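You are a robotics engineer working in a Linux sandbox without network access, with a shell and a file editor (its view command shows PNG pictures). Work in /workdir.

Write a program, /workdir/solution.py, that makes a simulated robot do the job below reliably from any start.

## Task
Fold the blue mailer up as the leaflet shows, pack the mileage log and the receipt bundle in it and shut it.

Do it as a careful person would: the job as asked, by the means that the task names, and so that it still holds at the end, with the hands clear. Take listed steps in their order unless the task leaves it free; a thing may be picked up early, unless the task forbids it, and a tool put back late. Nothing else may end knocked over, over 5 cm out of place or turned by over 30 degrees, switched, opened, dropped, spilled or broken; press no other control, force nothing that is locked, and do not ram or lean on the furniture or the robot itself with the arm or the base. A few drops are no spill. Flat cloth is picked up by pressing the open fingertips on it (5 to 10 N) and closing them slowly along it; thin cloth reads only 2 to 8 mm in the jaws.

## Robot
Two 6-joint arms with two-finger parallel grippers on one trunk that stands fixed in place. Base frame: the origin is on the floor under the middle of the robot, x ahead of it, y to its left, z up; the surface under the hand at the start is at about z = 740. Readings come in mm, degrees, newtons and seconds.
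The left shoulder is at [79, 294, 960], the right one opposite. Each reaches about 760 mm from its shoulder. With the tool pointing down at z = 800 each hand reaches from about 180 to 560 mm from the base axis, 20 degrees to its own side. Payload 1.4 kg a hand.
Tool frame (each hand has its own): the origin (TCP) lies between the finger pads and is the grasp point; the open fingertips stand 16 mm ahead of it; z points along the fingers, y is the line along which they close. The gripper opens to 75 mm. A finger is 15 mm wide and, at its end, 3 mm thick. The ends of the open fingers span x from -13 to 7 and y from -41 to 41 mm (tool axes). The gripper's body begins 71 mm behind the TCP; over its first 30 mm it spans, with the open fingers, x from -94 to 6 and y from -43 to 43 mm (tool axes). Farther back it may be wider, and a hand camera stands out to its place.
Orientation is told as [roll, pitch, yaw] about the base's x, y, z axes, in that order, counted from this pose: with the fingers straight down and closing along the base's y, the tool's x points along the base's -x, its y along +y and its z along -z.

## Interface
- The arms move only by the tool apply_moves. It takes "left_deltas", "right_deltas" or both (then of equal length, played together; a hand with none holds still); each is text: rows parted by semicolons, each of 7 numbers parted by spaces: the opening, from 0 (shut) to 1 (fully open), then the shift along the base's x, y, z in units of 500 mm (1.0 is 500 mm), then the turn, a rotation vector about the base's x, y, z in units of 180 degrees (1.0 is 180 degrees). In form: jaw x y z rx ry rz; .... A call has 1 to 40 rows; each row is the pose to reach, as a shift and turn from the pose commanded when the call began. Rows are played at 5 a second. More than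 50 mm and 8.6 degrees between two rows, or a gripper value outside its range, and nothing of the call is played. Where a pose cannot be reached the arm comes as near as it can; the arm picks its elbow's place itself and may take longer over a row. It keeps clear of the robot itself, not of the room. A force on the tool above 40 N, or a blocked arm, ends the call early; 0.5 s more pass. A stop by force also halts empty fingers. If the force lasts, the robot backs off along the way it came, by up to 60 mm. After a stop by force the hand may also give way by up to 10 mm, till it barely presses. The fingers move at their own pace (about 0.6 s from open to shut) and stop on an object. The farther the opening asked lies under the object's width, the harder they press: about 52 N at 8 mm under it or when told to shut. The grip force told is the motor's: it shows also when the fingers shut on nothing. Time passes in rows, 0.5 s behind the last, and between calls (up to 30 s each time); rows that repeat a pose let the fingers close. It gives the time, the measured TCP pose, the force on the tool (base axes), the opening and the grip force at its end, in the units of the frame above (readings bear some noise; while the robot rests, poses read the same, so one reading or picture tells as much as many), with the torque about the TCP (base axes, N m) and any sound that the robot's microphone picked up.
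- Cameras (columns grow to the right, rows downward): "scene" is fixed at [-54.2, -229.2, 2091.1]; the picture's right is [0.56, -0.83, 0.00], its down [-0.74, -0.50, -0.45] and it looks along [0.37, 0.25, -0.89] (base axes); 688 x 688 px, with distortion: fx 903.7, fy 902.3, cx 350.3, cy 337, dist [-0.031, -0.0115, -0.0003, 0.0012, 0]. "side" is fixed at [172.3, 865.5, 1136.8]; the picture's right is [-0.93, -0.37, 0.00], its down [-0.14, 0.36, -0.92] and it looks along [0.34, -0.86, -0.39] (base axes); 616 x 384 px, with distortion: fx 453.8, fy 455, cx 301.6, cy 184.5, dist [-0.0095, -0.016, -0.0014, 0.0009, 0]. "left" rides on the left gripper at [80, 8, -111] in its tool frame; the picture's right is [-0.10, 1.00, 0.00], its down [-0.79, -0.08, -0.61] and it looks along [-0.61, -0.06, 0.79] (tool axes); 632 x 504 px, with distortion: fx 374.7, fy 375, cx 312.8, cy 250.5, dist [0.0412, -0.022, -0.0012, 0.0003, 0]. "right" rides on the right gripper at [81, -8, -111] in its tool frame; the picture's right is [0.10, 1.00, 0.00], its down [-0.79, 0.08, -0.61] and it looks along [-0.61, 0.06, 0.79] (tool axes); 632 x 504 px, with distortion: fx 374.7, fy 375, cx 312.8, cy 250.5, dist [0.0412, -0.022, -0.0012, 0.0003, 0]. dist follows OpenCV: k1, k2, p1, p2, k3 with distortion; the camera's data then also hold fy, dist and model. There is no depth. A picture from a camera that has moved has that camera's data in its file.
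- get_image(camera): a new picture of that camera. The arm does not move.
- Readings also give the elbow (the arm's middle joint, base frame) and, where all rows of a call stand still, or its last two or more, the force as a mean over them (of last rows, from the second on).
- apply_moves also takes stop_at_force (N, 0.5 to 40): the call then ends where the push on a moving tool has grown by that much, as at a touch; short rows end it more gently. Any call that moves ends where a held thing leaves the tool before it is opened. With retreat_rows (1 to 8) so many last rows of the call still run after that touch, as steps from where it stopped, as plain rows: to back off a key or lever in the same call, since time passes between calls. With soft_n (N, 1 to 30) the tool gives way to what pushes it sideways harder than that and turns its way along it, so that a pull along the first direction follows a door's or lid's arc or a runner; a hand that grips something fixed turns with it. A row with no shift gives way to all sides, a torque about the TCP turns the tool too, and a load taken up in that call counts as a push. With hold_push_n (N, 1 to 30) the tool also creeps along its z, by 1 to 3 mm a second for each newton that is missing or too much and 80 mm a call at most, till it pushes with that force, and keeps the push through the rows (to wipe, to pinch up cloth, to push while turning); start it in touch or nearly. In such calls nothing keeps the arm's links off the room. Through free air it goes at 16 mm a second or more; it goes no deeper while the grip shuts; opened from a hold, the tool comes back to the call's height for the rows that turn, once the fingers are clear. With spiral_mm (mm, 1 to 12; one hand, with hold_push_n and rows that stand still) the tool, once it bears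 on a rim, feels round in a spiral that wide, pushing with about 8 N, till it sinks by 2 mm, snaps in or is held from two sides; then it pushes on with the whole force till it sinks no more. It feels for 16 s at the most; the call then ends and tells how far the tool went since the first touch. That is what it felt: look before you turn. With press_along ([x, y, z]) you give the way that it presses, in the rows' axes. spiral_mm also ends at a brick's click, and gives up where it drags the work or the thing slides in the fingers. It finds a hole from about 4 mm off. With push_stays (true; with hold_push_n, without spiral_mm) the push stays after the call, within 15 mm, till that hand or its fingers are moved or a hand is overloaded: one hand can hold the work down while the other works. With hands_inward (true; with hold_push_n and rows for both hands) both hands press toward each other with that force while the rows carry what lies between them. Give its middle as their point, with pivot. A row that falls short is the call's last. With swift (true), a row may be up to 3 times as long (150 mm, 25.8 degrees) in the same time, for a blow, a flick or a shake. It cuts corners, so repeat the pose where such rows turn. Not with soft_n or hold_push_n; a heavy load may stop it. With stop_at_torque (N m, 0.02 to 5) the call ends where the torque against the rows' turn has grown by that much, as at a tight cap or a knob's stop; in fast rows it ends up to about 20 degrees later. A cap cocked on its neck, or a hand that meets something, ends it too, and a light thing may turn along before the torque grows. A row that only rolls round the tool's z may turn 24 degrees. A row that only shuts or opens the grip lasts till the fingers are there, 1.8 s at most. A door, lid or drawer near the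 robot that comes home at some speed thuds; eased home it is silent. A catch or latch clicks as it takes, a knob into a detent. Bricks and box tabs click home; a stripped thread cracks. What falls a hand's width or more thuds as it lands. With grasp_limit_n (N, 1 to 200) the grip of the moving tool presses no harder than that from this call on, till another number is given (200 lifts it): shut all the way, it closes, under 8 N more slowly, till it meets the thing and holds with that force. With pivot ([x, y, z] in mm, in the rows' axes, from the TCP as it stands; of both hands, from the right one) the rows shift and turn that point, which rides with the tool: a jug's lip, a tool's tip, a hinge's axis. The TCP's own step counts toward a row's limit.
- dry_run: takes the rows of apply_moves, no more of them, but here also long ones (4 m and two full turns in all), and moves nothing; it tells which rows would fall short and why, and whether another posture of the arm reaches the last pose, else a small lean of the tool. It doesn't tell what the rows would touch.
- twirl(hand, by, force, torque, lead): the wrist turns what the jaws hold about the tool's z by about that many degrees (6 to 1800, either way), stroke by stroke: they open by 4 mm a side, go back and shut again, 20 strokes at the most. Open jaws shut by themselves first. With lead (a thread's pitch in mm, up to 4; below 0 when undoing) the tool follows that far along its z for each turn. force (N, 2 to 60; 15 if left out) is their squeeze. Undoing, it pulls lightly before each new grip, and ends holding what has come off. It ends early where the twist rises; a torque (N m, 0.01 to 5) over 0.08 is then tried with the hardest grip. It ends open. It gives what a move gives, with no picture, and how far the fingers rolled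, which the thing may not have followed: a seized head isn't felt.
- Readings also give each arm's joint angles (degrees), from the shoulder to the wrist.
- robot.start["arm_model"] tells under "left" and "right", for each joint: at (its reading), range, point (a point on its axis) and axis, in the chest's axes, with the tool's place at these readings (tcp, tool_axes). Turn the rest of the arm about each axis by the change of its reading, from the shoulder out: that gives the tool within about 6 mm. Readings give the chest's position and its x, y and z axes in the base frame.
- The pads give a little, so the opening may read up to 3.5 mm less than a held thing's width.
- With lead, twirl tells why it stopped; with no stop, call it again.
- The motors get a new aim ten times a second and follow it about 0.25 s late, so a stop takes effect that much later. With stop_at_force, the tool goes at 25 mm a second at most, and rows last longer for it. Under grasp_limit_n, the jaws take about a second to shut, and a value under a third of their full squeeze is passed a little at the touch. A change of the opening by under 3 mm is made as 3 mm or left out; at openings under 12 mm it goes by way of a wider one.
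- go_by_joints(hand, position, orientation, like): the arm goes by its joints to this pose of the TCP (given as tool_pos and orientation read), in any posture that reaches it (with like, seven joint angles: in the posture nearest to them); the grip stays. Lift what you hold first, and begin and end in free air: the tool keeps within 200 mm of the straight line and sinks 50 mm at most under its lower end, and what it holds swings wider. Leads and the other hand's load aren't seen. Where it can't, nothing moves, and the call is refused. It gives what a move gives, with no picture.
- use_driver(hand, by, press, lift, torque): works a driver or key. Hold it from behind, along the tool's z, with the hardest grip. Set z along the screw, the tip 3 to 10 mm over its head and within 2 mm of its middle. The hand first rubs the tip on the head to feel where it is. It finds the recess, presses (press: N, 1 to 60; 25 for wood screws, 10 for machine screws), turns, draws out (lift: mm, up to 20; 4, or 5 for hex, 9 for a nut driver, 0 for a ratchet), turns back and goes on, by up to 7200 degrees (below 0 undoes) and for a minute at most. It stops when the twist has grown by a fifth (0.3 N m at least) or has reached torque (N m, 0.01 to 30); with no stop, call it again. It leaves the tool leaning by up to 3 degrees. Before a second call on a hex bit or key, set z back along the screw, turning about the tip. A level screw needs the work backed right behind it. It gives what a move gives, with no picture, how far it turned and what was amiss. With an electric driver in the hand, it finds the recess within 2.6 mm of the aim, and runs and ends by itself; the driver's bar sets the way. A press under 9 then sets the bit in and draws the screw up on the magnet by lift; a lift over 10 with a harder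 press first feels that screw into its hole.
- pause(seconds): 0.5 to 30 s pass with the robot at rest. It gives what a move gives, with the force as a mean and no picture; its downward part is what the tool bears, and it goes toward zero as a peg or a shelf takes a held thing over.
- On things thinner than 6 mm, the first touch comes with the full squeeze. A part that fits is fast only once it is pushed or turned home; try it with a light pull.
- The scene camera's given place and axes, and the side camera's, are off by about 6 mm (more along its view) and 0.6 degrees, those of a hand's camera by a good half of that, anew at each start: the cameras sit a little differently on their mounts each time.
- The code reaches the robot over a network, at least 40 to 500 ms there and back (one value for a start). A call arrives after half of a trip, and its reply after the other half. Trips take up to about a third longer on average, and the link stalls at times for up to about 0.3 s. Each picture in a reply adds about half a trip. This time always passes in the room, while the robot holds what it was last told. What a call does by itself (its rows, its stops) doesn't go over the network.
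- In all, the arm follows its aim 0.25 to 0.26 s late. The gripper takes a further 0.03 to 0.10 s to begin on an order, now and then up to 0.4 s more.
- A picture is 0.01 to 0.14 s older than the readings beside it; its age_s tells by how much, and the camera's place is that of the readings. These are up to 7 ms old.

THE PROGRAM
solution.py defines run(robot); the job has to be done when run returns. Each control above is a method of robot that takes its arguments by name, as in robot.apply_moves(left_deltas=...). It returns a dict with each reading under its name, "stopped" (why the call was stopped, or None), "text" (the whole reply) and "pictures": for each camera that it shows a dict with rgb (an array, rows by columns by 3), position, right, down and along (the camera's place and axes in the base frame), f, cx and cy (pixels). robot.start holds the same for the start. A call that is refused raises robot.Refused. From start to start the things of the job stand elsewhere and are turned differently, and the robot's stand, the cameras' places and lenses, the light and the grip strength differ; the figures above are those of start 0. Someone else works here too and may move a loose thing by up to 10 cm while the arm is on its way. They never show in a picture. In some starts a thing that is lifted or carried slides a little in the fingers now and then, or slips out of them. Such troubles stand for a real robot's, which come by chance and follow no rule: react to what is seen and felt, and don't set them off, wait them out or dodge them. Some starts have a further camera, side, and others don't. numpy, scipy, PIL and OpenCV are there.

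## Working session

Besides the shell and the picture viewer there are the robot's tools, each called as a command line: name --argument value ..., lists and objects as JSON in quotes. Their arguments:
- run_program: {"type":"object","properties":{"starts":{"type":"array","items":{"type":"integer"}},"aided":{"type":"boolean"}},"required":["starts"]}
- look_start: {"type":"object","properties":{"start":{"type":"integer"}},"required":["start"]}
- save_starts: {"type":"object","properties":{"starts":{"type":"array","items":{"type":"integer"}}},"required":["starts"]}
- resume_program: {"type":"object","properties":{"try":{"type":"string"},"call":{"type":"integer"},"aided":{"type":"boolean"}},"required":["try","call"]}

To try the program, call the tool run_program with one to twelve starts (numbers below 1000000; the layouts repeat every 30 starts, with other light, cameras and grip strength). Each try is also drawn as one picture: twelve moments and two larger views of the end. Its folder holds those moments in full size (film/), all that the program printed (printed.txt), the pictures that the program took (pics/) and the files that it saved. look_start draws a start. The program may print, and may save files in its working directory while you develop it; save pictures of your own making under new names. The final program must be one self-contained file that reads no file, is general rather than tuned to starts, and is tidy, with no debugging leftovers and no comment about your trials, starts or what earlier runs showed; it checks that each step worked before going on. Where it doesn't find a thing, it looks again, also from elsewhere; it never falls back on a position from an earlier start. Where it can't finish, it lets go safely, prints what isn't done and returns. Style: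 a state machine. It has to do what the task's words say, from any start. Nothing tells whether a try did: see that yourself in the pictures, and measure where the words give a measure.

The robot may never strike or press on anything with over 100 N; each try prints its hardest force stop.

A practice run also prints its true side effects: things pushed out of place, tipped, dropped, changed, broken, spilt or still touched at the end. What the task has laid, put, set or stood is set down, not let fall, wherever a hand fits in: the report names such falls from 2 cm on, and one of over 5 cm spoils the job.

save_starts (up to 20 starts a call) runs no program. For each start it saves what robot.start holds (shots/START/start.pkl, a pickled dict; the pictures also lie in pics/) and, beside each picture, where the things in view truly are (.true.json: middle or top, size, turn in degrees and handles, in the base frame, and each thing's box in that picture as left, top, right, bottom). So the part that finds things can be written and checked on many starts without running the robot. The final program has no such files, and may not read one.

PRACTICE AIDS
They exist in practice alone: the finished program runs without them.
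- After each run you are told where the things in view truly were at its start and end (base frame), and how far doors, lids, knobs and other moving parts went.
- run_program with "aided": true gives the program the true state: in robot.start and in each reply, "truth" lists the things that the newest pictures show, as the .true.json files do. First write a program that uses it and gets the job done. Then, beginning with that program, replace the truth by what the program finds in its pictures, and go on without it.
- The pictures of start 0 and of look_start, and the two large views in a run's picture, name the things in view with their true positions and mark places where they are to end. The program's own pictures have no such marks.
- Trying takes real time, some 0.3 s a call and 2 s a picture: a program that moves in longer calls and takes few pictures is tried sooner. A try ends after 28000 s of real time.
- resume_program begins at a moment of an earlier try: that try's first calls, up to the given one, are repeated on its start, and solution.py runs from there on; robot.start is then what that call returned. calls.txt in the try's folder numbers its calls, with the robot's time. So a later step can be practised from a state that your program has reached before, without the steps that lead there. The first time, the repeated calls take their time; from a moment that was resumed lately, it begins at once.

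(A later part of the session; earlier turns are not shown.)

```bash
cd /workdir; sed -n 1,420p src/e_steps.py
```

```text
# ---------------------------------------------------------------- finding and holding the mailer

SURVEY = {'left': [(330, 140, 1080), (300, 320, 1060), (330, -20, 1060)],
          'right': [(300, -240, 1000), (440, -240, 1000), (370, -120, 1000), (370, -370, 1000), (270, -80, 1000)]}
# Where the mailer is put for each part of the work, so that both arms reach it and it is clear of the tray.
HANDOVER = frame(rot(EZ * 55) @ rot(EY * 5), [345, 115, 950])
ALOFT = frame(rot(EZ * 86) @ rot(EY * -5) @ rot(EX * 62), [395, 25, 1155])
EAR_PLACE = {'left': flat(372, 238, 10), 'right': flat(363, 254, -21)}
ROLL_PLACE = {'left': flat(370, 238, 4), 'right': flat(365, 150, 0)}
STRIP_OFFER = {'left': flat(360, 110, 12, TABLE + 90) @ about(-48 * EY, EX * 20),
               'right': flat(360, 190, -8, TABLE + 60) @ about(80 * EY, EX * -20)}
PACKING_PLACE = flat(343, 134, -3)
SHUTTING_PLACE = flat(395, 138, 9)
# The right hand on the front wall as that lies flat, and the hands at the sides of the lid as that lies flat.
FRONT_GRIP = aim([-WALL_X - 16, -48, CARD / 2], [cos(30), sin(30), 0], x=-EY)
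FROM_SIDE = {'left': aim([0, 0, 0], [-sin(38), -cos(38), 0], x=EX)[:3, :3],
             'right': aim([0, 0, 0], [-sin(22), cos(22), 0], x=-EX)[:3, :3]}


def folded(name, angle):
    return unfolded({name: angle})[name]


class Holding(Rig):
    def viewpoints(self, hand):
        """The scene camera, and then a hand's camera from one place after another."""
        yield 'scene'
        for place in SURVEY[hand]:
            way = Way(frame(lean(0, 0, 180), place), FULL_WIDTH)
            if self.reaches(hand, way) and self.route(hand, way):
                self.go(hand, way)
                yield hand

    def find_mailer(self):
        for camera in self.viewpoints('left'):
            picture, belief = self.picture(camera), self.belief.copy()
            pose = flat(350, 100, 0)
            for reach in (400, 60):
                pose = find_outline(picture, belief.camera(picture), belief.angles(), pose[:3, 3], reach)
            belief.lay_mailer(8, 3, pose)
            belief, seen = belief.after(picture, 8 if camera == 'scene' else 25)
            if seen.met > max(25, 0.55 * seen.due):
                self.belief = belief
                return
        raise Trouble('the mailer is nowhere to be seen')

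    def calibrate(self):
        """Learns where hands and cameras truly are, from views of the flat blank."""
        behind = grid((-40, 560), (0, 280))
        leaflet = max(self.card()[:, 0].max() + 10, 480)
        self.room = np.c_[leaflet + 0.65 * behind[:, 1], behind + [0, TABLE]]
        base = self.belief.mailer()
        over = flat(np.clip(base[0, 3], 300, 360), base[1, 3], heading(base[:3, 0]) / 2)
        for hand, s in SIDE.items():
            for place, z, x in (((10, s * 20, 170), (0, -s * 0.15, -1), (-0.3, s, 0)),
                                ((30, s * 70, 110), (0.1, -s * 0.1, -1), (-1, s * 0.3, 0)),
                                ((-10, s * 30, 90), (0, -s * 0.5, -1), (0, s, 0))):
                self.go_any(hand, [Way(over @ aim(np.add(place, [0, s * 60 * k, 0]), np.add(z, [0.4 * k, -s * k, 0]), x=x))
                                   for k in (0, 0.2, 0.4, 0.6, 0.8, 1)])
                picture = self.picture(hand)
                self.belief.see_fingertips(picture)
                self.belief.fit(picture, 45)
            self.park(hand)
        if self.belief.fit(self.picture('scene'), 4).share() < 0.75:
            raise Lost('the blank has been moved')

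    def tip_on_mailer(self, hand, point=TIP):
        return put(inv(self.belief.mailer()) @ self.tool(hand), point)

    def lid(self):
        return self.belief.mailer() @ unfolded(self.belief.angles())['lid']

    def held_at(self, place, front=90):
        """The way of the hand that carries the mailer, with the base at a place."""
        return Way(place @ unfolded({'front wall': front})[self.belief.root] @ inv(self.held))

    def press_down(self):
        """The hand that has put the mailer on the table keeps it there."""
        way = self.goal[self.holder]
        if self.holder == 'left':
            self.grip('left', 16)
            self.grip('left', 0)
        self.move(hold=1, **{self.holder: [pressing(way, -8 * EZ)]})
        self.belief.expect('front wall', 89, 1.5)
        self.belief.lay_mailer(4, 2)
        self.held = None

    def shift(self, place, panel='base'):
        self.relax(self.holder)
        self.carry_with(self.holder, panel)
        self.move(**{self.holder: [self.held_at(pose) for pose in
                                   (frame(p=8 * EZ) @ self.belief.mailer(), frame(p=8 * EZ) @ place, place)]})

    def let_go(self, hand, width=30):
        self.relax(hand)
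        self.grip(hand, max(width, self.told[hand].width))
        if self.holder == hand:
            self.carry_with(None)
            self.belief.lay_mailer(3, 2)
        self.move(step=12, **{hand: [drawn_back(self.goal[hand], 70)]})

    def take_by_slot(self):
        """Puts the left fingertips into a tab's slot and spreads them."""
        def clear(R):
            return hand_gap(self.at([0, SLOT_Y, -5], R).pose, 0, TRUNK) > 25

        def tap(y):
            way = self.at([-1, y, CARD + 1.3], R, 0)
            self.move(step=6, hold=1, left=[raised(way, 7), way, pressing(way, -5 * EZ)])
            return self.tip_on_mailer('left')[2]

        R = next(filter(clear, (lean(tilt, 0, 180) for tilt in range(10, 40))), lean(40, 0, 180))
        self.go('left', self.at([0, SLOT_Y, 28], R, 0))
        self.belief.lay_mailer(2, 1)
        self.look('scene')
        self.look('left')
        level = tap(68)
        for off in (0, 1, -1, 2, -2, 3, -3, 4, -4, 5, -5):
            if tap(SLOT_Y + 1 + off) < level - 1.6:
                self.move(hold=1, left=[pressing(self.goal['left'], -14 * EZ)])
                self.grip('left', 12)
                if self.width('left') > 4:
                    raise Trouble('the fingertips slid out of the slot')
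                return self.carry_with('left')
        raise Trouble('the fingertips do not find the slot')

    def lift_blank(self):
        """Draws the blank out from under the trunk with its far end raised, clear of the leaflet."""
        start, near = self.belief.mailer(), self.card()[:, 0].min()
        out = max(0, 188 - near)
        tilt = 9 + out / 9

        def tipped(angle, ahead, height):
            return frame(p=[ahead, 0, height]) @ about([near, 0, TABLE], -angle * EY) @ start

        self.carry(tipped(0, 0, 6), tipped(tilt / 2, out / 4, 16), tipped(tilt, out, 20), step=8)
        self.carry(tipped(tilt, out, 60), tipped(5, 205 - near, 150), HANDOVER, step=15, turn=4)

    def pinch_base(self):
        R = aim([0, 0, 0], EX, x=-EY)[:3, :3]
        self.belief.loosen(Belief.PLACE, [2, 2, 2, 2, 2, 1])
        self.look('left')
        self.go('right', self.at([-125, 0, CARD / 2], R, 50))
        self.move(right=[self.at([-50, 0, CARD / 2], R, 24), self.at([-26, 0, CARD / 2], R, 24)], step=8, hold=1)
        self.pinch('right')
        self.carry_with('right')

    def leave_slot(self):
        """The fingertips are wedged in the slot: rocking pries them out."""
        way = self.goal['left']
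        for angle in (16, 24, 32, 40):
            self.move(step=6, hold=1, left=[raised(way._replace(pose=way.pose @ about(TIP, EX * angle)), angle / 2.4)])
            if self.width('left') > 5:
                return self.move(left=[drawn_back(self.goal['left'], 30)])
        raise Trouble('the fingertips stay in the slot')

    def pinch_lid(self):
        """The left fingers reach across the wing onto the lid."""
        grip = frame(FROM_SIDE['left'], [138, 50, CARD / 2] - FROM_SIDE['left'] @ TIP)
        self.go('left', drawn_back(Way(self.lid() @ grip, 36), 95))
        self.look('scene')
        self.look('left')
        self.move(step=10, hold=1, left=[Way(self.lid() @ grip)])
        self.pinch('left')
        self.carry_with('left', 'lid')

    def pinch_front(self):
        """The right fingers reach down the front wall of the finished tray."""
        R = lean(15, -90, -90)
        self.go('right', self.at([-56, -62, 85], R, 36))
        self.look('scene')
        self.look('right')
        self.move(step=10, hold=1, right=[self.at([-55, -52, 50], R), self.at([-53, -45, 24], R), self.at([-WALL_X, -42, 11], R, 20)])
        self.pinch('right')
        self.carry_with('right', 'base')

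    def astride(self, hand, height, width, tilt=27):
        """The fingers astride a side wall."""
        return self.at([-16 - 0.6 * (27 - tilt) + 0.3 * max(0, 25 - height), SIDE[hand] * EAR_Y, height], lean(tilt, 180, 180), width)

    # The holds that the steps ask for.

    def hold_base(self):
        """The right hand holds the base in the air, from the front."""
        if self.belief.angle('back wall') < 25:
            self.take_by_slot()
            self.lift_blank()
            self.pinch_base()
            self.leave_slot()
        else:
            self.pinch_lid()
            self.carry_with('left', 'base')
            self.carry(frame(p=40 * EZ) @ self.belief.mailer(), HANDOVER, step=15, turn=4)
            self.pinch_base()
            self.let_go('left')

    def hold_front_wall(self):
        """The right hand holds the loose front wall upright, with the base on the table."""
        def way(width):
            return Way(self.belief.mailer() @ folded('front wall', self.belief.angle('front wall')) @ FRONT_GRIP, width)

        if not self.holder:
            self.go('right', drawn_back(way(40), 75))
            self.measure('right', 'front wall', 50, 65, 80)
            self.move(step=10, hold=1, right=[way(30)])
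            self.pinch('right')
            self.carry_with('right', 'front wall')
            self.shift(EAR_PLACE['left'], 'front wall')
        else:
            self.move(step=15, turn=4, right=[self.held_at(frame(p=height * EZ) @ EAR_PLACE['left'], front)
                                              for height, front in ((130, 56), (55, 56), (10, 78), (0, 90))])
        self.press_down()
        self.look('scene')

    def hold_left_wall(self):
        """The left hand holds the finished left wall, with the base on the table."""
        self.go('left', self.astride('left', 85, 34, 19))
        self.look('left')
        self.move(hold=1, left=[self.astride('left', 70, 34, 19), self.astride('left', 25, 34, 19)])
        self.pinch('left', 4)
        relieved = self.holder
        self.carry_with('left', 'base')
        if relieved:
            self.let_go('right', 24)
            self.park('right')
        self.shift(EAR_PLACE['right'])
        self.press_down()
        self.look('scene')

    def stand_at(self, place):
        self.park(*(hand for hand in HANDS if hand != self.holder))
        if np.any(np.greater(apart(self.belief.mailer(), place), (16, 7))):
            if not self.holder:
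                self.pinch_front()
            self.shift(place)
        if self.holder:
            self.let_go(self.holder)
            self.park(*HANDS)
        self.look('scene')

    def stand_to_pack(self):
        self.stand_at(PACKING_PLACE)

    def stand_to_shut(self):
        self.stand_at(SHUTTING_PLACE)

    def hold_lid(self):
        self.stand_to_pack()
        self.pinch_lid()
        self.move(left=[pressing(self.goal['left'], -3 * EZ)])

    def hold_front(self):
        self.stand_to_pack()
        self.pinch_front()
        self.move(hold=1, right=[pressing(self.goal['right'], -8 * EZ)])

    # Getting clear after a trouble.

    def withdraw(self, hand):
        """Takes a hand out of whatever it is at, and parks it."""
        if hand == 'right' and self.load:
            self.put_back()
        with contextlib.suppress(Trouble):
            if hand_gap(self.tool(hand), self.width(hand), self.card()) < 20 or hand == self.holder:
                self.let_go(hand, 20)
        self.park(hand)

    def put_back(self):
        item, picked = self.load
        self.move(step=20, right=[raised(self.goal['right'], max(0, picked.pose[2, 3] + 100 - self.goal['right'].pose[2, 3])),
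                                  raised(picked, 100)])
        self.move(step=8, hold=1, right=[picked])
        self.grip('right', item.breadth + 14)
        self.load = None
        self.move(right=[raised(self.goal['right'], 70)])

    def lay_down(self):
        """Brings the carried mailer as near to the table as the hand can take it."""
        hand, front = self.holder, self.belief.angle('front wall')
        self.carry_with(hand, 'base')
        here = self.belief.mailer()
        if here[2, 3] > TABLE + 12:
            place = flat(330, 130, 55 if front < 25 else 0)
            ways = [self.held_at(frame(p=height * EZ) @ place) for height in range(200 if front < 25 else 60, -1, -10)]
            self.move(step=15, turn=4, **{hand: [self.goal[hand]] + list(itertools.takewhile(
                lambda way: self.reaches(hand, way) and put(way.pose, hand_points(0))[:, 2].min() > TABLE - 1, ways))})
        if hand == 'left' and self.told['left'].width > self.width('left') + 5:
            self.leave_slot()


# ---------------------------------------------------------------- folding the walls

SETTING_TIME = 5  # seconds for which a crease is held, so that it keeps its fold
# How a hand leans at an ear at three fold angles; where it pushes, up the wall and out; how far it folds the ear.
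EAR_PUSHES = {
    ('left', 'back'): ({-36: (52, 125, 230), 60: (56, 139, 205), 155: (64, 143, 195)}, (28, 33), 151),
    ('left', 'front'): ({0: (47, 103, 120), 60: (43, 107, 124), 155: (49, 85, 83)}, (-26, 31), 148),
    ('right', 'back'): ({-36: (67, -86, 1), 60: (46, -105, -53), 155: (44, -129, -85)}, (27, 32), 153),
    ('right', 'front'): ({0: (33, -70, -84), 60: (42, -87, -94), 155: (40, -89, -84)}, (-27, 32), 148)}


def front_wall_pose(angle):
    """Where the front wall is held while the base is turned up against it by this angle."""
    s = angle / 135
    return frame(rot(EZ * (44 + 22 * s)) @ rot(EY * (30 - 8 * s)) @ rot(EX * (33 + 16 * s)), [425, 40, 975])


class Folding(Holding):
    """A crease springs back by two fifths, so each is folded well past its place. The steps return whether they worked."""

    def present(self, pose):
        self.park('left')
        self.carry(pose, step=15, turn=4)
        self.belief.loosen(Belief.PLACE, [3, 3, 3, 2, 2, 2])

    def round_back_crease(self, place, angle, gap=0):
        """One fingertip folds the back wall while the other comes to lie under the base, till the jaws squeeze both."""
        along, inward = fold_axes('back wall', angle)
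        slope = np.interp(angle, [0, 110], [47, 12])
        upper = [WALL_X, 20, CARD / 2] + 44 * along - (CARD / 2 + gap) * inward
        width = (upper[2] + np.interp(angle, [0, 90, 125, 138], [25, 14, 10, 0])) / cos(slope)
        push = place[:3, :3] @ inward * np.interp(angle, [0, 15, 130, 145], [0, 6, 6, 3]) * (gap == 0)
        pose = place @ aim(upper, [-cos(slope), 0, sin(slope)], x=-EY, at=pad(1, width))
        return (Way(pose, width, [(push, pad(1, width))]),
                self.goal['right']._replace(loads=[(-push, put(self.held, upper))]))

    def turn_back_wall(self, place, angles, gap=0):
        """Returns the place to aim at next, which makes up for how far the arms gave way."""
        left, right = zip(*[self.round_back_crease(place, angle, gap) for angle in angles])
        self.move(left=left, right=right, step=12, turn=6, hold=1)
        lag = put(self.belief.mailer() @ inv(place) @ left[-1].pose, TIP) - put(self.tool('left'), TIP)
        return frame(p=0.7 * lag) @ place

    def fold_back_wall(self):
        self.present(ALOFT)
        self.look('scene')
        self.go('left', drawn_back(self.round_back_crease(self.belief.mailer(), 0, 14)[0], 45))
        self.look('left')
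        place = start = self.belief.mailer()
        self.turn_back_wall(place, (0,), 14)
        for angles in ((0, 15, 30), (45, 60), (75, 90), (105, 115), (130,), (138,), (148,)):
            place = self.turn_back_wall(place, angles)
            self.belief.expect('back wall', 0.6 * angles[-1], 8)
        for _ in range(2):
            lever = WALL_X - self.tip_on_mailer('left', pad(1, self.width('left')))[0]
            self.grip('left', 2 + lever * 0.5)
        self.wait(SETTING_TIME)
        self.turn_back_wall(place, (140, 125), 1)
        self.turn_back_wall(start, (110, 95, 85), 8)
        self.belief.expect('back wall', 87, 6)
        for hand in HANDS:
            self.belief.expect(hand + ' back ear', -28, 8)
        self.move(left=[drawn_back(self.goal['left'], 70)])
        self.present(front_wall_pose(0))
        self.measure('scene', 'back wall', 75, 60, 45, 25, 5)
        return self.belief.angle('back wall') > 65

    def strip_way(self, hand, outer, place=None, y=133, width=0, slant=20):
        """A hand that pinches the side strip from its end."""
        s, place = SIDE[hand], self.belief.mailer() if place is None else place
        grip = aim([-16, s * y, CARD / 2], [sin(slant), -s * cos(slant), 0], x=-EX)
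        return Way(place @ folded(hand + ' outer wall', outer) @ grip, width)

    def turn_front_wall(self, angles, strip):
        self.move(step=12, turn=5, right=[Way(front_wall_pose(a) @ inv(self.held)) for a in angles],
                  left=[Way(front_wall_pose(a) @ inv(folded('front wall', a)) @ strip) for a in angles])
        self.belief.expect('front wall', angles[-1], 5)

    def fold_front_wall(self):
        """The left hand takes the blank by its strip, the right one moves to the front wall, and they fold it between them."""
        self.present(front_wall_pose(0))
        self.look('scene')
        self.go('left', self.strip_way('left', 0, y=230, width=50, slant=0))
        self.look('left')
        self.move(step=10, hold=1, left=[self.strip_way('left', 0, y=y, width=width, slant=0) for y, width in ((185, 50), (135, 26))])
        self.pinch('left')
        self.hold = None
        self.carry_with('left')
        self.grip('right', 16)
        self.move(step=8, hold=1, right=[Way(self.belief.mailer() @ folded('front wall', self.belief.angle('front wall')) @ FRONT_GRIP)])
        self.pinch('right')
        self.carry_with('right', 'front wall')
        strip = inv(self.belief.mailer()) @ self.goal['left'].pose
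        self.turn_front_wall((10, 30, 50, 70, 90, 106), strip)
        self.wait(SETTING_TIME)
        self.turn_front_wall((80, 56), strip)
        self.belief.expect('back wall', 78, 6)
        self.grip('left', 30)
        self.move(step=15, left=[drawn_back(self.goal['left'], 90)])
        self.park('left')
        self.belief.loosen(Belief.PLACE, [3, 3, 3, 2, 2, 2])
        self.measure('scene', 'front wall', 45, 30, 10)
        return self.belief.angle('front wall') > 35

    def ear_way(self, hand, wall, angle, gap=0):
        leans, (up, out), _ = EAR_PUSHES[hand, wall]
        spot = [up + math.copysign(WALL_X, up), SIDE[hand] * (EAR_Y + out)]
        return self.against(f'{hand} {wall} ear', angle, spot, lean(*blend(leans, angle)), gap)

    def fold_ear(self, hand, wall):
        name = f'{hand} {wall} ear'
        self.go(hand, drawn_back(self.ear_way(hand, wall, self.belief.angle(name), 10), 35))
        self.look(hand)
        start = self.belief.angle(name)
        self.move(step=8, **{hand: [self.ear_way(hand, wall, start, 10)]
                             + [self.ear_way(hand, wall, a) for a in np.linspace(start, EAR_PUSHES[hand, wall][2], 11)]})
        self.wait(SETTING_TIME)
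        self.move(step=8, **{hand: [self.ear_way(hand, wall, 120), raised(self.ear_way(hand, wall, 85), 5),
                                    raised(self.ear_way(hand, wall, 85), 50)]})
        self.belief.expect(name, 92, 5)
        self.look(hand, [(name, 70), (name, 45), (name, start), ('back wall', self.belief.angle('back wall') - 8)])

    def fold_ears(self, hand):
        def loose():
            return [wall for wall in ('back', 'front') if self.belief.angle(f'{hand} {wall} ear') < 72]

        for wall in loose():
            self.fold_ear(hand, wall)
```

```bash
cd /workdir; sed -n 421,802p src/e_steps.py
```

```text
        self.park(hand)
        return not loose()

    def raise_strip(self, hand):
        """The other hand lifts the mailer to offer the strip, which is pinched and stood up as it is put back."""
        other, name, place = OTHER[hand], hand + ' outer wall', ROLL_PLACE[hand]
        self.relax(other)
        self.carry_with(other, 'front wall' if hand == 'left' else 'base')
        start = self.belief.mailer()
        self.move(hold=1, **{other: [self.held_at(frame(p=15 * EZ) @ start, 80), self.held_at(frame(p=70 * EZ) @ start, 58),
                                     self.held_at(STRIP_OFFER[hand], 45)]})
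        if hand == 'left':
            self.belief.expect('front wall', 50, 8)
        self.belief.loosen(Belief.PLACE, [4, 4, 4, 2, 2, 2])
        self.look('scene')
        outer = self.belief.angle(name)
        self.go(hand, self.strip_way(hand, outer, y=225, width=50))
        self.look(hand)
        here = self.belief.mailer()
        self.move(step=10, hold=1, **{hand: [self.strip_way(hand, outer, y=190, width=50), self.strip_way(hand, outer, width=24)]})
        self.pinch(hand)
        stages = [(between(here, place, 0.3), 55, 25), (frame(p=30 * EZ) @ place, 70, 55), (place, 78, 75), (place, 90, 88)]
        self.move(step=10, **{other: [self.held_at(pose, front) for pose, front, _ in stages],
                              hand: [self.strip_way(hand, angle, pose) for pose, _, angle in stages]})
        self.belief.expect(name, 40, 6)
        self.grip(hand, 30)
        self.move(step=15, **{hand: [drawn_back(self.goal[hand], 80)]})
        self.press_down()
        self.measure(hand, name, 20, 0)
        return self.belief.angle(name) > 22

    def right_back_wall(self):
        """Pushes the lid's left wing forward, so that the back wall stays nearly upright."""
        def way(angle, gap=0):
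            return self.against('left lid wing', 0, [155, 98], lean(38, 101, 192), gap, {'back wall': angle})

        start = self.belief.angle('back wall')
        self.go('left', drawn_back(way(start, 12), 45))
        self.move(step=10, hold=1, left=[way(start, 12)] + [way(a) for a in np.linspace(start, 100, 4)])
        self.move(step=15, left=[drawn_back(self.goal['left'], 60)])
        self.belief.expect('back wall', 89, 4)
        self.measure('left', 'back wall', 78)
        return self.belief.angle('back wall') > 81

    def roll_way(self, hand, outer, curl, width=None):
        """One fingertip curls the inner wall over while the other keeps the outer wall up."""
        s, top = SIDE[hand], min(92, max(curl / 2, curl - 12))
        poses = unfolded({hand + ' outer wall': outer, hand + ' wall top': top, hand + ' inner wall': curl - top})
        inner, wall = poses[hand + ' inner wall'], poses[hand + ' outer wall']
        upper = put(inner, [-16, s * (INNER_Y + 34), 0])
        lower = put(wall, [-16, s * (OUTER_Y + np.interp(curl, [110, 180], [42, 22])), 0])
        across = lower - upper
        slope = min(45, max(0, math.degrees(math.atan2(-across[2], s * across[1]))))
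        width = norm(across) if width is None else width
        way = self.at(upper, lean(slope, s * 90, 180) @ rot(EY * -27), width, pad(-s, width))
        push = np.interp(curl, [0, 25, 90, 150], [1.2, 3.5, 3.5, 2]) * (inner[:3, 2] * [0, curl < 90, 1])
        return pressing(way, self.belief.mailer()[:3, :3] @ push)

    def expect_strip(self, hand, angles, spread):
        for name, angle in zip(('outer wall', 'wall top', 'inner wall'), angles):
            self.belief.expect(f'{hand} {name}', angle, spread)

    def ease_front_wall(self):
        """A front wall that leans in at all stands in the way of the side's top."""
        mailer, way = self.belief.mailer(), self.goal['right']
        turn = mailer @ folded('front wall', 87 - self.belief.angle('front wall')) @ inv(mailer)
        self.move(hold=1, right=[way._replace(pose=turn @ way.pose)])
        self.belief.expect('front wall', 87, 1.5)

    def roll_strip(self, hand):
        """The strip is straight, or has sprung back from an earlier try. The outer wall has to be up before it is curled."""
        outer, top, inner = (self.belief.angle(f'{hand} {name}') for name in ('outer wall', 'wall top', 'inner wall'))
        if top + inner < 25:
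            start, outward = self.roll_way(hand, outer, top + inner, 30), self.belief.mailer()[:3, 1] * SIDE[hand]
            self.go(hand, shifted(start, 35 * outward + 25 * EZ))
            ways = [shifted(start, 20 * outward - 10 * EZ), start, self.roll_way(hand, 65, 10, 30), self.roll_way(hand, 88, 25, 45)]
        else:
            self.go(hand, drawn_back(self.roll_way(hand, outer, 70, 62), 40))
            self.look(hand)
            ways = [self.roll_way(hand, angle, 70, width) for angle, width in ((outer, 62), (70, 56), (90, None))]
        self.move(step=8, turn=4, hold=1, **{hand: ways + [self.roll_way(hand, 90, curl) for curl in (50, 75, 90, 105, 115)
                                                           if curl > top + inner - 35]})
        self.expect_strip(hand, (48, 52, 52), 8)
        self.wait(SETTING_TIME)
        self.move(step=8, turn=4, **{hand: [self.roll_way(hand, 90, curl) for curl in (135, 150)] + [self.astride(hand, 34, 24)]})
        if self.tip_on_mailer(hand)[2] > 44:
            raise Trouble('the fingers are not astride the wall')

    def flatten_wall(self, hand):
        """Squeezed low and on the way up, the inner wall rises enough for its tab to slide over the base."""
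        for _ in range(3):
            width = max(16, self.told[hand].width)
            self.move(step=6, hold=1, **{hand: [Way(self.goal[hand].pose, width), self.astride(hand, 18, width + 6)]})
            self.move(step=3, hold=2, **{hand: [self.astride(hand, 26, 14), self.astride(hand, 34, 6)]})
            if 7 < self.width(hand) < 11:
                return
        raise Trouble('the jaws do not flatten the wall')

    def seat_tab(self, hand):
        """The jaws stroke down the wall, closer each time, till the tab drops into its slot."""
        for widths in ((10, 9.3, 8.6), (9.6, 8.9, 8), (10.5, 9.2, 8.3)):
            self.flatten_wall(hand)
            for width in widths:
                if self.locked(hand):
                    return
                self.move(**{hand: [Way(self.goal[hand].pose, 14), self.astride(hand, 36, 14)]})
                self.move(hold=2, **{hand: [self.astride(hand, 36, width)]})
                self.move(step=3, hold=1, **{hand: [thrusting(self.astride(hand, height, width), 8) for height in (33, 16)]})
            if self.locked(hand):
                return

    def locked(self, hand):
        return self.clicks > self.clicks_before.setdefault(hand, self.clicks)

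    def press_wall_top(self, hand):
        s = SIDE[hand]
        self.grip(hand, 16)
        top = self.at([-24, s * 78, 58], lean(17, 180, 180 + s * 28), 0)
        self.move(**{hand: [self.astride(hand, 45, 26), self.astride(hand, 74, 26), raised(top, 16)]}, hold=2)
        self.move(step=6, hold=2, **{hand: [top, thrusting(top, 16)]})
        self.move(**{hand: [top, raised(top, 16)]})

    def lock_wall(self, hand):
        """Rolls the strip over the ears, till its tab clicks into the slot."""
        if not self.locked(hand):
            if hand == 'left':
                self.ease_front_wall()
            self.roll_strip(hand)
            self.seat_tab(hand)
            self.press_wall_top(hand)
        if self.locked(hand):
            self.expect_strip(hand, (90, 93, 87), 1)
            for name in (hand + ' front ear', hand + ' back ear', 'back wall'):
                self.belief.expect(name, 90, 1.5)
        return self.locked(hand)


# ---------------------------------------------------------------- packing

ABOVE = np.array([-14.0, 0, 66])


class Packing(Folding):
    def in_mailer(self, level, end, off=(0, 0, 0)):
        """Where an item is let go: leaning to the front, so that the fingers stay clear of the lid."""
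        return self.belief.mailer() @ frame(rot(EY * -12) @ rot(EZ * 90 * end), np.add([8, 0, CARD + level + 9], off))

    def plan_grip(self, pose, level):
        """A grip (the tool in the item's frame) with which the right hand reaches both the item and the mailer."""
        for cant, tilt, camera in itertools.product((0, 5, -5, 10, -10), (15, 5, 25, -5, 35), (0, 180)):
            grip = frame(rot(EX * cant) @ lean(tilt, camera, camera), [0, 0, 3 + abs(cant) / 3]) @ frame(p=-TIP)
            end = 1 if camera else -1
            poses = [frame(p=h * EZ) @ pose for h in (0, 70)] + [self.in_mailer(level, end), self.in_mailer(0, end, ABOVE)]
            if all(self.reaches('right', Way(pose @ grip, 70), 8) for pose in poses):
                return grip, end
        raise Trouble('the right hand cannot reach the item')

    def see_item(self, camera, item, middle, reach, top=TABLE + TRAY + THICK, least=None):
        picture = self.picture(camera)
        pose, fit = find_item(picture, self.belief.camera(picture), item, middle, reach, top)
        return pose if fit > (least or item.least) else None

    def locate(self, item):
        for camera in self.viewpoints('right'):
            pose = self.see_item(camera, item, (430, -200), 320)
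            if pose is not None:
                return pose

    def pick(self, item, pose, level):
        """Returns the grip and which way round the item is to go in."""
        for _ in range(5):
            if pose is None:
                raise Trouble(f'the {item.name} is nowhere to be seen')
            grip, end = self.plan_grip(pose, level)
            self.go('right', raised(Way(pose @ grip, FULL_WIDTH), 60))
            aimed, pose = pose, self.see_item('right', item, pose[:2, 3], 110)
            if pose is None:
                pose = self.locate(item)
                continue
            if pose[:3, 0] @ aimed[:3, 0] < 0:
                pose = pose @ flat(0, 0, 180, 0)
            if max(apart(pose, aimed)) < 15:
                break
        else:
            raise Trouble(f'the {item.name} is not where it was seen')
        way = Way(pose @ grip)
        self.move(step=8, hold=1, right=[raised(way, 35), way])
        self.grip('right', item.breadth - 5)
        if self.reading['right_gripper_force'] < 8 or abs(self.width('right') - item.breadth) > 6:
            self.grip('right', FULL_WIDTH)
            self.move(right=[raised(way, 70)])
            raise Trouble(f'the fingers do not have the {item.name}')
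        self.load = item, way
        self.move(step=12, right=[raised(way, 70)])
        return grip, end

    def lies_inside(self, item, level):
        top = TABLE + CARD + level + THICK
        return self.see_item('right', item, self.belief.mailer()[:2, 3], 30, top, item.least_packed) is not None

    def pack(self, item, level):
        pose = self.locate(item)
        if item.name in self.put_in and (pose is None or apart(pose, self.belief.mailer())[0] < 45):
            return True
        grip, end = self.pick(item, pose, level)
        above = Way(self.in_mailer(0, end, ABOVE) @ grip)
        self.move(step=25, right=[Way(self.in_mailer(0, end, ABOVE - 200 * EY) @ grip)])
        self.look('scene')
        self.move(step=25, hold=1, right=[above])
        self.look('right')
        self.move(step=6, hold=1, right=[Way(self.in_mailer(level, end) @ grip)])
        self.load = None
        self.put_in.add(item.name)
        self.grip('right', item.breadth + 5)
        self.move(step=8, hold=1, right=[above])
        packed = self.lies_inside(item, level)
        self.park('right')
        return packed


# ---------------------------------------------------------------- the lid

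# How the hands are turned in the lid's frame, and for each flap the point of its crease about which they work.
FROM_TOP = aim([0, 0, 0], [-cos(35), sin(35), 0], x=-EY)[:3, :3]
SHUTTING = aim([0, 0, 0], [-cos(25), -sin(25), 0], x=EY)[:3, :3]
LID_FOLDS = {'tuck flap': (FROM_TOP, np.array([TUCK_X, -12, CARD / 2]), 40),
             **{hand + ' lid wing': (FROM_SIDE[hand], np.array([145, s * WING_Y, CARD / 2]), 33) for hand, s in SIDE.items()}}


class Shutting(Packing):
    def round_crease(self, name, angle, behind):
        """One fingertip on a flap of the lid at a fold angle, the other so far behind the lid."""
        R, spot, lever = LID_FOLDS[name]
        along, inward = fold_axes(name, angle)
        tip = spot + lever * along - CARD / 2 * inward
        width = max(tip[2] + behind, 6)
        return Way(self.lid() @ frame(R, tip - R @ pad(np.sign(R[2, 1]), width)), width)

    def fingertip(self, hand, name):
        """The pushing finger's tip from a flap's crease: along the flat flap and off it."""
        R, spot, _ = LID_FOLDS[name]
        tip = put(inv(self.lid()) @ self.tool(hand), pad(np.sign(R[2, 1]), self.width(hand))) - spot
        return np.array([tip @ PANELS[name].out, tip[2]])

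    def push_flap(self, hand, name, angle, behind, force):
        """The force lags the aim: ahead of the flap it would make the fingertip slide toward the crease."""
        way = self.round_crease(name, angle, behind)
        finger = pad(np.sign(LID_FOLDS[name][0][2, 1]), way.width)
        push = self.lid()[:3, :3] @ (force * fold_axes(name, angle - 15)[1] * [1, 1, behind > 0])
        bracing = self.goal[self.holder]
        reaction = (push * [-1, -1, 0], put(inv(bracing.pose) @ way.pose, finger))
        self.move(step=12, hold=1, **{hand: [way._replace(loads=[(push, finger)])],
                                      self.holder: [bracing._replace(loads=[*bracing.loads[:1], reaction])]})

    def push_round(self, hand, name, most):
        """Pushes a flap round, step by step as it follows. Returns the force that this takes."""
        self.go(hand, drawn_back(self.round_crease(name, -25, 0), 50))
        self.look(hand)
        self.push_flap(hand, name, -25, 0, 0)
        angle, lever, extra = 0, LID_FOLDS[name][2], 0
        for _ in range(16):
            target = min(angle + 22, most + 12)
            force = crease_moment(name, 90) / np.clip(lever, 26, 45) + extra
            self.push_flap(hand, name, target, 14, force)
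            angle, lever = heading(self.fingertip(hand, name)), norm(self.fingertip(hand, name))
            extra = np.clip(extra + (target - angle) / 22, -1.5, 2)
            self.belief.expect(name, 0.6 * angle, 8)
            if angle > most:
                return force
        raise Trouble(f'the {name} does not fold')

    def fold_wing(self, hand):
        """A wing has to stay square to the lid: it is squeezed toward the lid and springs back."""
        name = hand + ' lid wing'
        force = self.push_round(hand, name, 120)
        self.push_flap(hand, name, 138, 6, force)
        self.push_flap(hand, name, 150, 0, force)
        self.grip(hand, CARD - 0.47 * self.fingertip(hand, name)[0])
        self.wait(SETTING_TIME)
        self.push_flap(hand, name, 130, 5, force / 2)
        self.push_flap(hand, name, 85, 10, 0)
        self.move(step=10, **{hand: [drawn_back(self.goal[hand], 50)]})
        self.belief.expect(name, 91, 5)
        self.measure(hand, name, 72, 50, 10)
        return self.belief.angle(name) > 78

    def fold_tuck(self):
        """The tuck flap is folded no farther than need be: its spring is what keeps the lid shut."""
        self.push_round('right', 'tuck flap', 82)
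        self.wait(SETTING_TIME)
        self.push_flap('right', 'tuck flap', 45, 14, 0)
        self.move(step=10, right=[drawn_back(self.goal['right'], 50)])
        self.belief.expect('tuck flap', 58, 8)
        self.measure('right', 'tuck flap', 35, 10)
        return self.belief.angle('tuck flap') > 32

    def astride_tuck(self, lid, tuck, slant=20, behind=0, gap=0, extra=0):
        """With the lid this far shut: one fingertip on the tuck flap, the other on or behind the lid."""
        along, inward = fold_axes('tuck flap', tuck)
        tip = [TUCK_X, 20, CARD / 2] + 34 * along - (CARD / 2 + gap) * inward
        R, width = rot(EY * slant) @ SHUTTING, tip[2] / cos(slant) + behind
        pose = self.belief.mailer() @ unfolded({'back wall': 90, 'lid': lid})['lid']
        push = pose[:3, :3] @ (blend({0: (-3.5, 0, 0.3), 35: (-3.5, 0, 2), 60: (-2.8, 0, 2)}, lid) + extra * EZ)
        return Way(pose @ frame(R, tip - R @ pad(-1, width)), width, [] if gap else [(push, TIP)])

    def felt_lid(self):
        """How far lid and tuck flap are folded, by the fingertips that lie on them."""
        rear, front = (self.tip_on_mailer('left', pad(finger, self.width('left'))) for finger in (1, -1))
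        out = rear - [WALL_X, 0, CARD / 2 + WALL_H]
        lid = heading([out[2], -out[0]]) + math.degrees(CARD / 2 / norm(out[::2]))
        out = put(inv(unfolded({'back wall': 90, 'lid': lid})['lid']), front) - [TUCK_X, 0, CARD / 2]
        return lid, heading(out[::2]) + math.degrees(CARD / 2 / norm(out[::2]))

    def on_lid(self, lid, tilt, width, force):
        """The rear fingertip on the lid."""
        R = rot(EY * (lid - tilt)) @ SHUTTING
        pose = unfolded({'back wall': 90, 'lid': lid})['lid'] @ frame(R, [LID_X + 60, 20, 0] - R @ pad(1, width))
        return pressing(Way(self.belief.mailer() @ pose, width), -force * EZ)

    def watch_lid(self, lid, tuck):
        """Returns the angles as seen. The belief is left with those that they would spring back to."""
        self.belief.lay_mailer(4, 2)
        self.belief.expect('lid', lid, 4)
        self.belief.expect('tuck flap', tuck, 6)
        self.belief.fit(self.picture('right'), 25)
        lid, tuck = self.belief.angle('lid'), self.belief.angle('tuck flap')
        self.belief.expect('lid', 0.6 * lid, 10)
        self.belief.expect('tuck flap', 75, 8)
        return lid, tuck

    def view_lid(self):
        """How far the lid is shut, as seen from the side, past the shut fingers."""
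        self.go('right', self.at([-68, -190, 154], lean(40, -66, -66), 0))
        picture = self.picture('right')
        self.belief.lay_mailer(4, 2)
        self.belief.fit(picture, 25)
        lid = find_lid(picture, inv(self.belief.camera(picture)) @ self.belief.mailer(), self.belief.angles())
        self.belief.expect('lid', lid, 3)
        return lid

    def enter_tuck(self):
        """Turns the lid down with the tuck flap held just so far in that it passes the front wall."""
        self.go('right', self.at([-65, -175, 70], lean(30, -105, -105), 60))
        self.look('right')
        self.go('left', drawn_back(self.astride_tuck(self.belief.angle('lid'), self.belief.angle('tuck flap'), 8, 14), 35))
        self.look('left')
        lid, tuck = self.belief.angle('lid'), self.belief.angle('tuck flap')
        target, fold, extra = min(lid + 10, 40), 122, 0
        self.move(step=8, hold=1, left=[self.astride_tuck(lid, tuck, 8, 14, 4), self.astride_tuck(min(lid + 3, 45), 85, 16, 10),
                                       self.astride_tuck(target - 2, 105, 20, 5), self.astride_tuck(target, fold)])
        for _ in range(14):
            lid, tuck = self.watch_lid(*self.felt_lid())
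            if lid > 64:
                return
            fold += 0.6 * (np.clip(tuck, 115, 123) - tuck)
            extra = np.clip(extra + (target - lid + 2) / 20, -1, 2)
            if lid < 38 or tuck > 110:
                target = min(target + 9, lid + 14, 66)
            self.move(step=6, turn=4, hold=1, left=[self.astride_tuck(target, fold, extra=extra)])
        raise Trouble('the lid does not come down')

    def press_lid(self):
        self.move(step=6, turn=4, hold=1, left=[self.on_lid(68, 30, 42, 4), self.on_lid(70, 8, 56, 4)])
        self.move(step=5, turn=4, hold=2, left=[self.on_lid(80, 3, 56, 6), self.on_lid(90, 0, 56, 10)])
        self.wait(2 * SETTING_TIME)
        way = self.on_lid(90, 0, 56, 0)
        self.move(step=2, left=[way, raised(way, 16)])
        self.move(left=[raised(way, 60)])
        for name in ('lid', 'tuck flap'):
            self.belief.expect(name, 90, 3)

    def shut_lid(self):
        """A lid that stays more than two thirds shut has its tuck flap inside, and needs only pressing."""
        if self.belief.angle('lid') < 8 or self.view_lid() < 62:
            self.enter_tuck()
        else:
            self.go('left', raised(self.on_lid(68, 30, 42, 0), 30))
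        self.press_lid()
        self.park('left')
        shut = self.view_lid() > 85
        self.park('right')
        return shut
```

```bash
cd /workdir; cat src/f_machine.py; cat dev/dv.py; cat dev/pr.py; cat ll; cat lg
```

```text
# ---------------------------------------------------------------- the state machine

Step = namedtuple('Step', 'name hold work args', defaults=((),))
PLAN = [
    Step('fold up the back wall', Holding.hold_base, Folding.fold_back_wall),
    Step('fold up the front wall', Holding.hold_base, Folding.fold_front_wall),
    Step('turn in the left ears', Holding.hold_front_wall, Folding.fold_ears, ['left']),
    Step('raise the left side', Holding.hold_front_wall, Folding.raise_strip, ['left']),
    Step('right the back wall', Holding.hold_front_wall, Folding.right_back_wall),
    Step('lock the left side', Holding.hold_front_wall, Folding.lock_wall, ['left']),
    Step('turn in the right ears', Holding.hold_left_wall, Folding.fold_ears, ['right']),
    Step('raise the right side', Holding.hold_left_wall, Folding.raise_strip, ['right']),
    Step('lock the right side', Holding.hold_left_wall, Folding.lock_wall, ['right']),
    Step('pack the mileage log', Holding.stand_to_pack, Packing.pack, [ITEMS[0], 0]),
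    Step('pack the receipt bundle', Holding.stand_to_pack, Packing.pack, [ITEMS[1], THICK]),
    Step('fold the right wing', Holding.hold_lid, Shutting.fold_wing, ['right']),
    Step('fold the tuck flap', Holding.hold_lid, Shutting.fold_tuck),
    Step('fold the left wing', Holding.hold_front, Shutting.fold_wing, ['left']),
    Step('shut the lid', Holding.stand_to_shut, Shutting.shut_lid)]
TRIES = 5


class Job(Shutting):
    """Each state returns the next one. A trouble leads to back_off, to release or, after too many, to give_up."""

    def __init__(self, robot):
        super().__init__(robot)
        self.plan, self.troubles, self.calibrated = list(PLAN), 0, False

    def run(self, state=None):
        state = state or self.begin
        while state:
            try:
                state = state()
            except (Trouble, self.robot.Refused) as trouble:
                state = self.react(state, trouble)

    def react(self, state, trouble):
        print(f'Trouble in trying to {self.plan[0].name}: {trouble}')
        self.troubles += 1
        if self.troubles >= TRIES:
            return self.give_up
        return self.back_off if state == self.work and self.hold and not isinstance(trouble, Lost) else self.release

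    def begin(self):
        self.move(step=40, turn=8, **{hand: [self.parked(hand)._replace(width=FULL_WIDTH)] for hand in HANDS})
        return self.search

    def search(self):
        if not self.calibrated:
            self.belief = Belief(self.arms)
        self.find_mailer()
        self.park(*HANDS)
        if not self.calibrated:
            self.calibrate()
            self.calibrated = True
        if self.plan[0].work == Folding.fold_front_wall and self.belief.angle('front wall') > 35:
            self.plan.pop(0)
        return self.take_hold

    def take_hold(self):
        hold = self.plan[0].hold
        if hold != self.hold:
            self.hold = None
            hold(self)
            self.hold = hold
        return self.work

    def work(self):
        step = self.plan[0]
        if not step.work(self, *step.args):
            raise Trouble('the check fails')
        self.plan.pop(0)
        self.troubles = 0
        return self.take_hold if self.plan else self.finish

    def back_off(self):
        """The working hand gets clear, the holding one stays."""
        for hand in HANDS:
            if hand != self.holder:
                self.withdraw(hand)
        return self.take_hold

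    def clear_hands(self):
        self.hold = None
        for hand in sorted(HANDS, key=lambda hand: hand == self.holder):
            with contextlib.suppress(Trouble, self.robot.Refused):
                if hand == self.holder:
                    self.lay_down()
            with contextlib.suppress(Trouble, self.robot.Refused):
                self.withdraw(hand)
        self.carry_with(None)
        if self.belief.angle('front wall') > 35 and self.belief.angle('left inner wall') < 80:
            self.belief.expect('front wall', 66, 8)

    def release(self):
        self.clear_hands()
        return self.search

    def give_up(self):
        self.clear_hands()
        print('Not done:', ', '.join(step.name for step in self.plan))

    def finish(self):
        print('The mailer is folded, packed and shut.')


def run(robot):
    Job(robot).run()
from core import *
import sys,pickle,os,time,glob,traceback
np.set_printoptions(precision=1,suppress=True,linewidth=200)
FAKE=False
def short(n): return ''.join(w[0] for w in n.split())
TAGS='bw fw lears lraise rbw llock rears rraise rlock log bundle rwing tuck lwing shut'.split()
class Spy:
    """logs truth and odd texts"""
    def __init__(s,robot): s.calls=0; s.robot=robot; s.Refused=robot.Refused; s.start=robot.start; s.truth={}; s.fresh=[]; s.take(robot.start,True)
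    def take(s,r,quiet=False):
        if r.get('truth'):
            s.fresh=[t['name'].replace('blue mailer ','') for t in r['truth']]; s.truth.update(zip(s.fresh,r['truth']))
        if 'left_tool_pos' in r:
            s.r=r; extra=[l[:150].replace('; the commanded pose is now the measured one','').replace('the held thing left the tool','LEFT') for l in r['text'].split('\n') if l and not l.startswith(('t:','left_','right_','chest','left joints','right joints','stops so far'))]
            if extra and not quiet: print('   >>',r['t'],extra)
        elif 'heard' in str(r.get('text')): print('   >> (pic)',[l for l in r['text'].split('\n') if 'heard' in l])
        return r
    def __getattr__(s,n):
        f=getattr(s.robot,n)
        def call(**k):
            s.calls+=1; return s.take(f(**k))
        return call
    def angles(s):
        m=s.truth.get('blue mailer')
        if not m: return ''
        return f"box {np.round(m['centre']).astype(int).tolist()} {m['yaw']+90:.0f} tilt {m['tilt']} "+' '.join(f"{short(n)}={s.truth[n]['now']:.0f}" for n in CREASES if n in s.fresh and abs(s.truth[n]['now'])>.9)
class Dev(Job):
    until=None
    def __init__(s,robot):
        s.n=0; s.spy=Spy(robot); super().__init__(s.spy)
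    def dump(s,data,cam,tag,**more):
        s.n+=1
        pickle.dump(dict(data,cam=cam,tag=tag,read={k:v for k,v in s.reading.items() if k not in('pictures','truth','text')},truth=dict(s.spy.truth),fresh=s.spy.fresh,x=s.belief.x.copy(),cov=s.belief.cov.copy(),slack=s.belief.slack.copy(),anchor=s.belief.anchor.copy(),root=s.belief.root,**more),open(f'snap_{s.n:03d}_{cam}.pkl','wb'))
    def picture(s,camera,tag=''):
        pic=super().picture(camera)
        s.dump(dict(rgb=pic.rgb,position=pic.pose[:3,3],right=pic.pose[:3,0],down=pic.pose[:3,1],along=pic.pose[:3,2],f=pic.focal[0],fy=pic.focal[1],cx=pic.centre[0],cy=pic.centre[1],dist=pic.dist),camera,tag,hidden=np.packbits(pic.hidden),joints=pic.joints,mount=pic.mount,width=pic.width,own=True); return pic
    def look(s,camera,*a,**k):
        seen=None
        try: seen=super().look(camera,*a,**k); return seen
        finally:
            B=s.belief.mailer(); T=s.spy.truth
            err=' '.join(f"{short(n)}{s.belief.angle(n)-T[n]['now']:+.0f}" for n in CREASES if n in s.spy.fresh and abs(s.belief.angle(n)-T[n]['now'])>7)
            print(f"  look {s.n} {camera} {seen.met if seen else '-'}/{seen.due if seen else '-'} at {put(B,[0,0,1.5])} {heading(B[:3,0]):.0f} tilt {np.degrees(np.arccos(min(1,B[2,2]))):.0f}",' '.join(f'{short(n)}={a:.0f}' for n,a in s.belief.angles().items() if abs(a)>2),'| TRUE',s.spy.angles(),'| ERR '+err if err else '')
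    def snap(s,tag,*cams):
        for c in cams or('side',):
            try: s.dump(s.listen(s.spy.get_image(camera=c))['pictures'][c],c,tag)
            except s.robot.Refused: pass
        print(f"[{tag}] t={s.reading['t']:.0f}",s.spy.angles())
    def move(s,**k):
        super().move(**k)
        f=sys._getframe(1).f_code.co_name
        if not FAKE and (f=='flatten_wall' and k['step']==3 or f=='seat_tab' and k.get('step')==3):
            h=[h for h in HANDS if h in k][0]; r=s.reading
            print(f"  {f[:4]} {h} t={r['t']} cmd={s.told[h].width:.1f} w={s.width(h)} G={r[h+'_gripper_force']} Fz={r[h+'_ft_force'][2]} tip={s.tip_on_mailer(h)} clicks={s.clicks}")
    def peek(s,cam='side'): s.listen(s.spy.get_image(camera=cam))
    def say(s,tag,*hands,at=TIP):
        o=''; B=s.belief.mailer()
        for h in hands: o+=f" | {h[0].upper()} tip {put(inv(B)@s.tool(h),at)} F {B[:3,:3].T@np.array(s.reading.get(h+'_mean force',s.reading[h+'_ft_force']))} w {s.width(h)}"
        print(f' {tag}',s.spy.angles(),o)
    def trust(s):
        for n in CREASES:
            if n in s.spy.truth: s.belief.expect(n,s.spy.truth[n]['now'],1)
    def tag(s): return TAGS[len(PLAN)-len(s.plan)] if s.plan else 'end'
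    def work(s):
        tag=s.tag(); s.save('pre_'+tag)
        nxt=super().work(); s.snap(tag,'scene')
        return None if tag==s.until else nxt
    def search(s):
        nxt=super().search(); s.save('search_'+s.tag()); return nxt
    def react(s,state,trouble):
        print('!!',s.tag(),state.__name__,'>'.join(f.name for f in traceback.extract_tb(trouble.__traceback__)[1:]),'call',s.spy.calls,'snap',s.n+1)
        s.snap('TROUBLE','scene','left','right','side'); s.save(f'trouble{s.spy.calls}')
        return super().react(state,trouble)
    def save(s,tag):
        if os.path.exists(f'state_{tag}.pkl'): tag+=f'_{s.spy.calls}'
        d={k:v for k,v in s.__dict__.items() if k not in('robot','spy','until') and not callable(v)}; d['reading']={k:v for k,v in s.reading.items() if k!='pictures'}
        d['plan']=len(s.plan); d['hold']=s.hold and s.hold.__name__
        pickle.dump((d,s.spy.calls,s.spy.truth),open(f'state_{tag}.pkl','wb')); print('CP',tag,'call',s.spy.calls,'t',s.reading['t'])
    @classmethod
    def load(cls,robot,run,tag):
        s=cls.__new__(cls); s.robot=s.spy=Spy(robot); Job.__init__(s,s.spy)
        d,s.spy.calls,s.spy.truth=pickle.load(open(glob.glob(f'/workdir/runs/{run}*/state_{tag}.pkl')[0],'rb')); s.__dict__.update(d)
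        s.plan=PLAN[len(PLAN)-d['plan']:]; s.hold=d['hold'] and getattr(Holding,d['hold'])
        return s
from dv import *
def tab(g,hand):
    T=g.spy.truth; a={n:T[n]['now'] for n in CREASES if n in T}; s=SIDE[hand]
    P=unfolded(a)[hand+' inner wall']; p=put(P,[0,s*(STRIP_END+3.5),1.5])
    f=lambda n:('%5.1f'%T[n]['now'] if n in T else '  ?  ')+(' ' if n in g.seen else '*')
    return 'fw %s bw %s ow %s wt %s iw %s'%tuple(f(n) for n in('front wall','back wall',hand+' outer wall',hand+' wall top',hand+' inner wall'))+' tab y %.1f z %.1f'%(s*p[1],p[2])
def show(g,tag,hand):
    g.seen=set()
    for c in('left','right'):
        g.peek(c); g.seen|=set(g.spy.fresh)
    B=g.belief.mailer(); r=g.reading
    print(f'{tag:9}',tab(g,hand),'| tip',put(inv(B)@g.tool(hand),TIP),'F',B[:3,:3].T@np.array(r.get(hand+'_mean force',r[hand+'_ft_force'])),'w',g.width(hand),'G',r[hand+'_gripper_force'])
def load(robot,*names):
    """finds the saved state whose time fits the resumed moment"""
    best=None
    for f in sorted(sum((glob.glob(f'/workdir/runs/{n}*/state_*.pkl') for n in names),[])):
        d=pickle.load(open(f,'rb'))[0]
        e=abs(d['reading']['t']-robot.start['t'])+sum(norm(np.subtract(d['reading'][h+'_tool_pos'],robot.start.get(h+'_tool_pos',d['reading'][h+'_tool_pos']))) for h in HANDS)
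        if best is None or e<best[0]: best=(e,f)
    run,tag=best[1].split('/')[-2],best[1].split('state_')[1][:-4]; print('loaded',run,tag,round(best[0],1))
    return Dev.load(robot,run,tag)
#!/bin/bash
# short log: troubles and one line of steps
n=$(ls -d /workdir/runs/* | tail -1 | sed 's/.*runs\///; s/_.*//'); n=${1:-$n}
for d in /workdir/runs/${n}_*; do echo "== $(basename $d)"; grep -v '^CP\|^  grip\|^  look\|^  File\|^    \|: LEFT' $d/log.txt | sed -E 's/\.0([],])/\1/g' | awk '/^\[TROUBLE/{print "";print;next} /^\[/{printf "%s%s ",$1,substr($2,3);next} /heard: click/{printf "(click %s) ",$2;next} {print "";print}' | grep -v '^$' | cut -c1-${W:-260}; done
#!/bin/bash
n=$(ls -d /workdir/runs/* | tail -1 | sed 's/.*runs\///; s/_.*//'); n=${1:-$n}
for d in /workdir/runs/${n}_*; do echo $d; grep -v '^CP\|stops so far: [0-9]*, the hardest at [0-9]* N.\]' $d/log.txt | sed -E "${S:-s/^$//}" | cut -c1-${W:-210}; grep '^CP' $d/log.txt | awk '{printf "%s=%s ",$2,$4}'; echo; done
```

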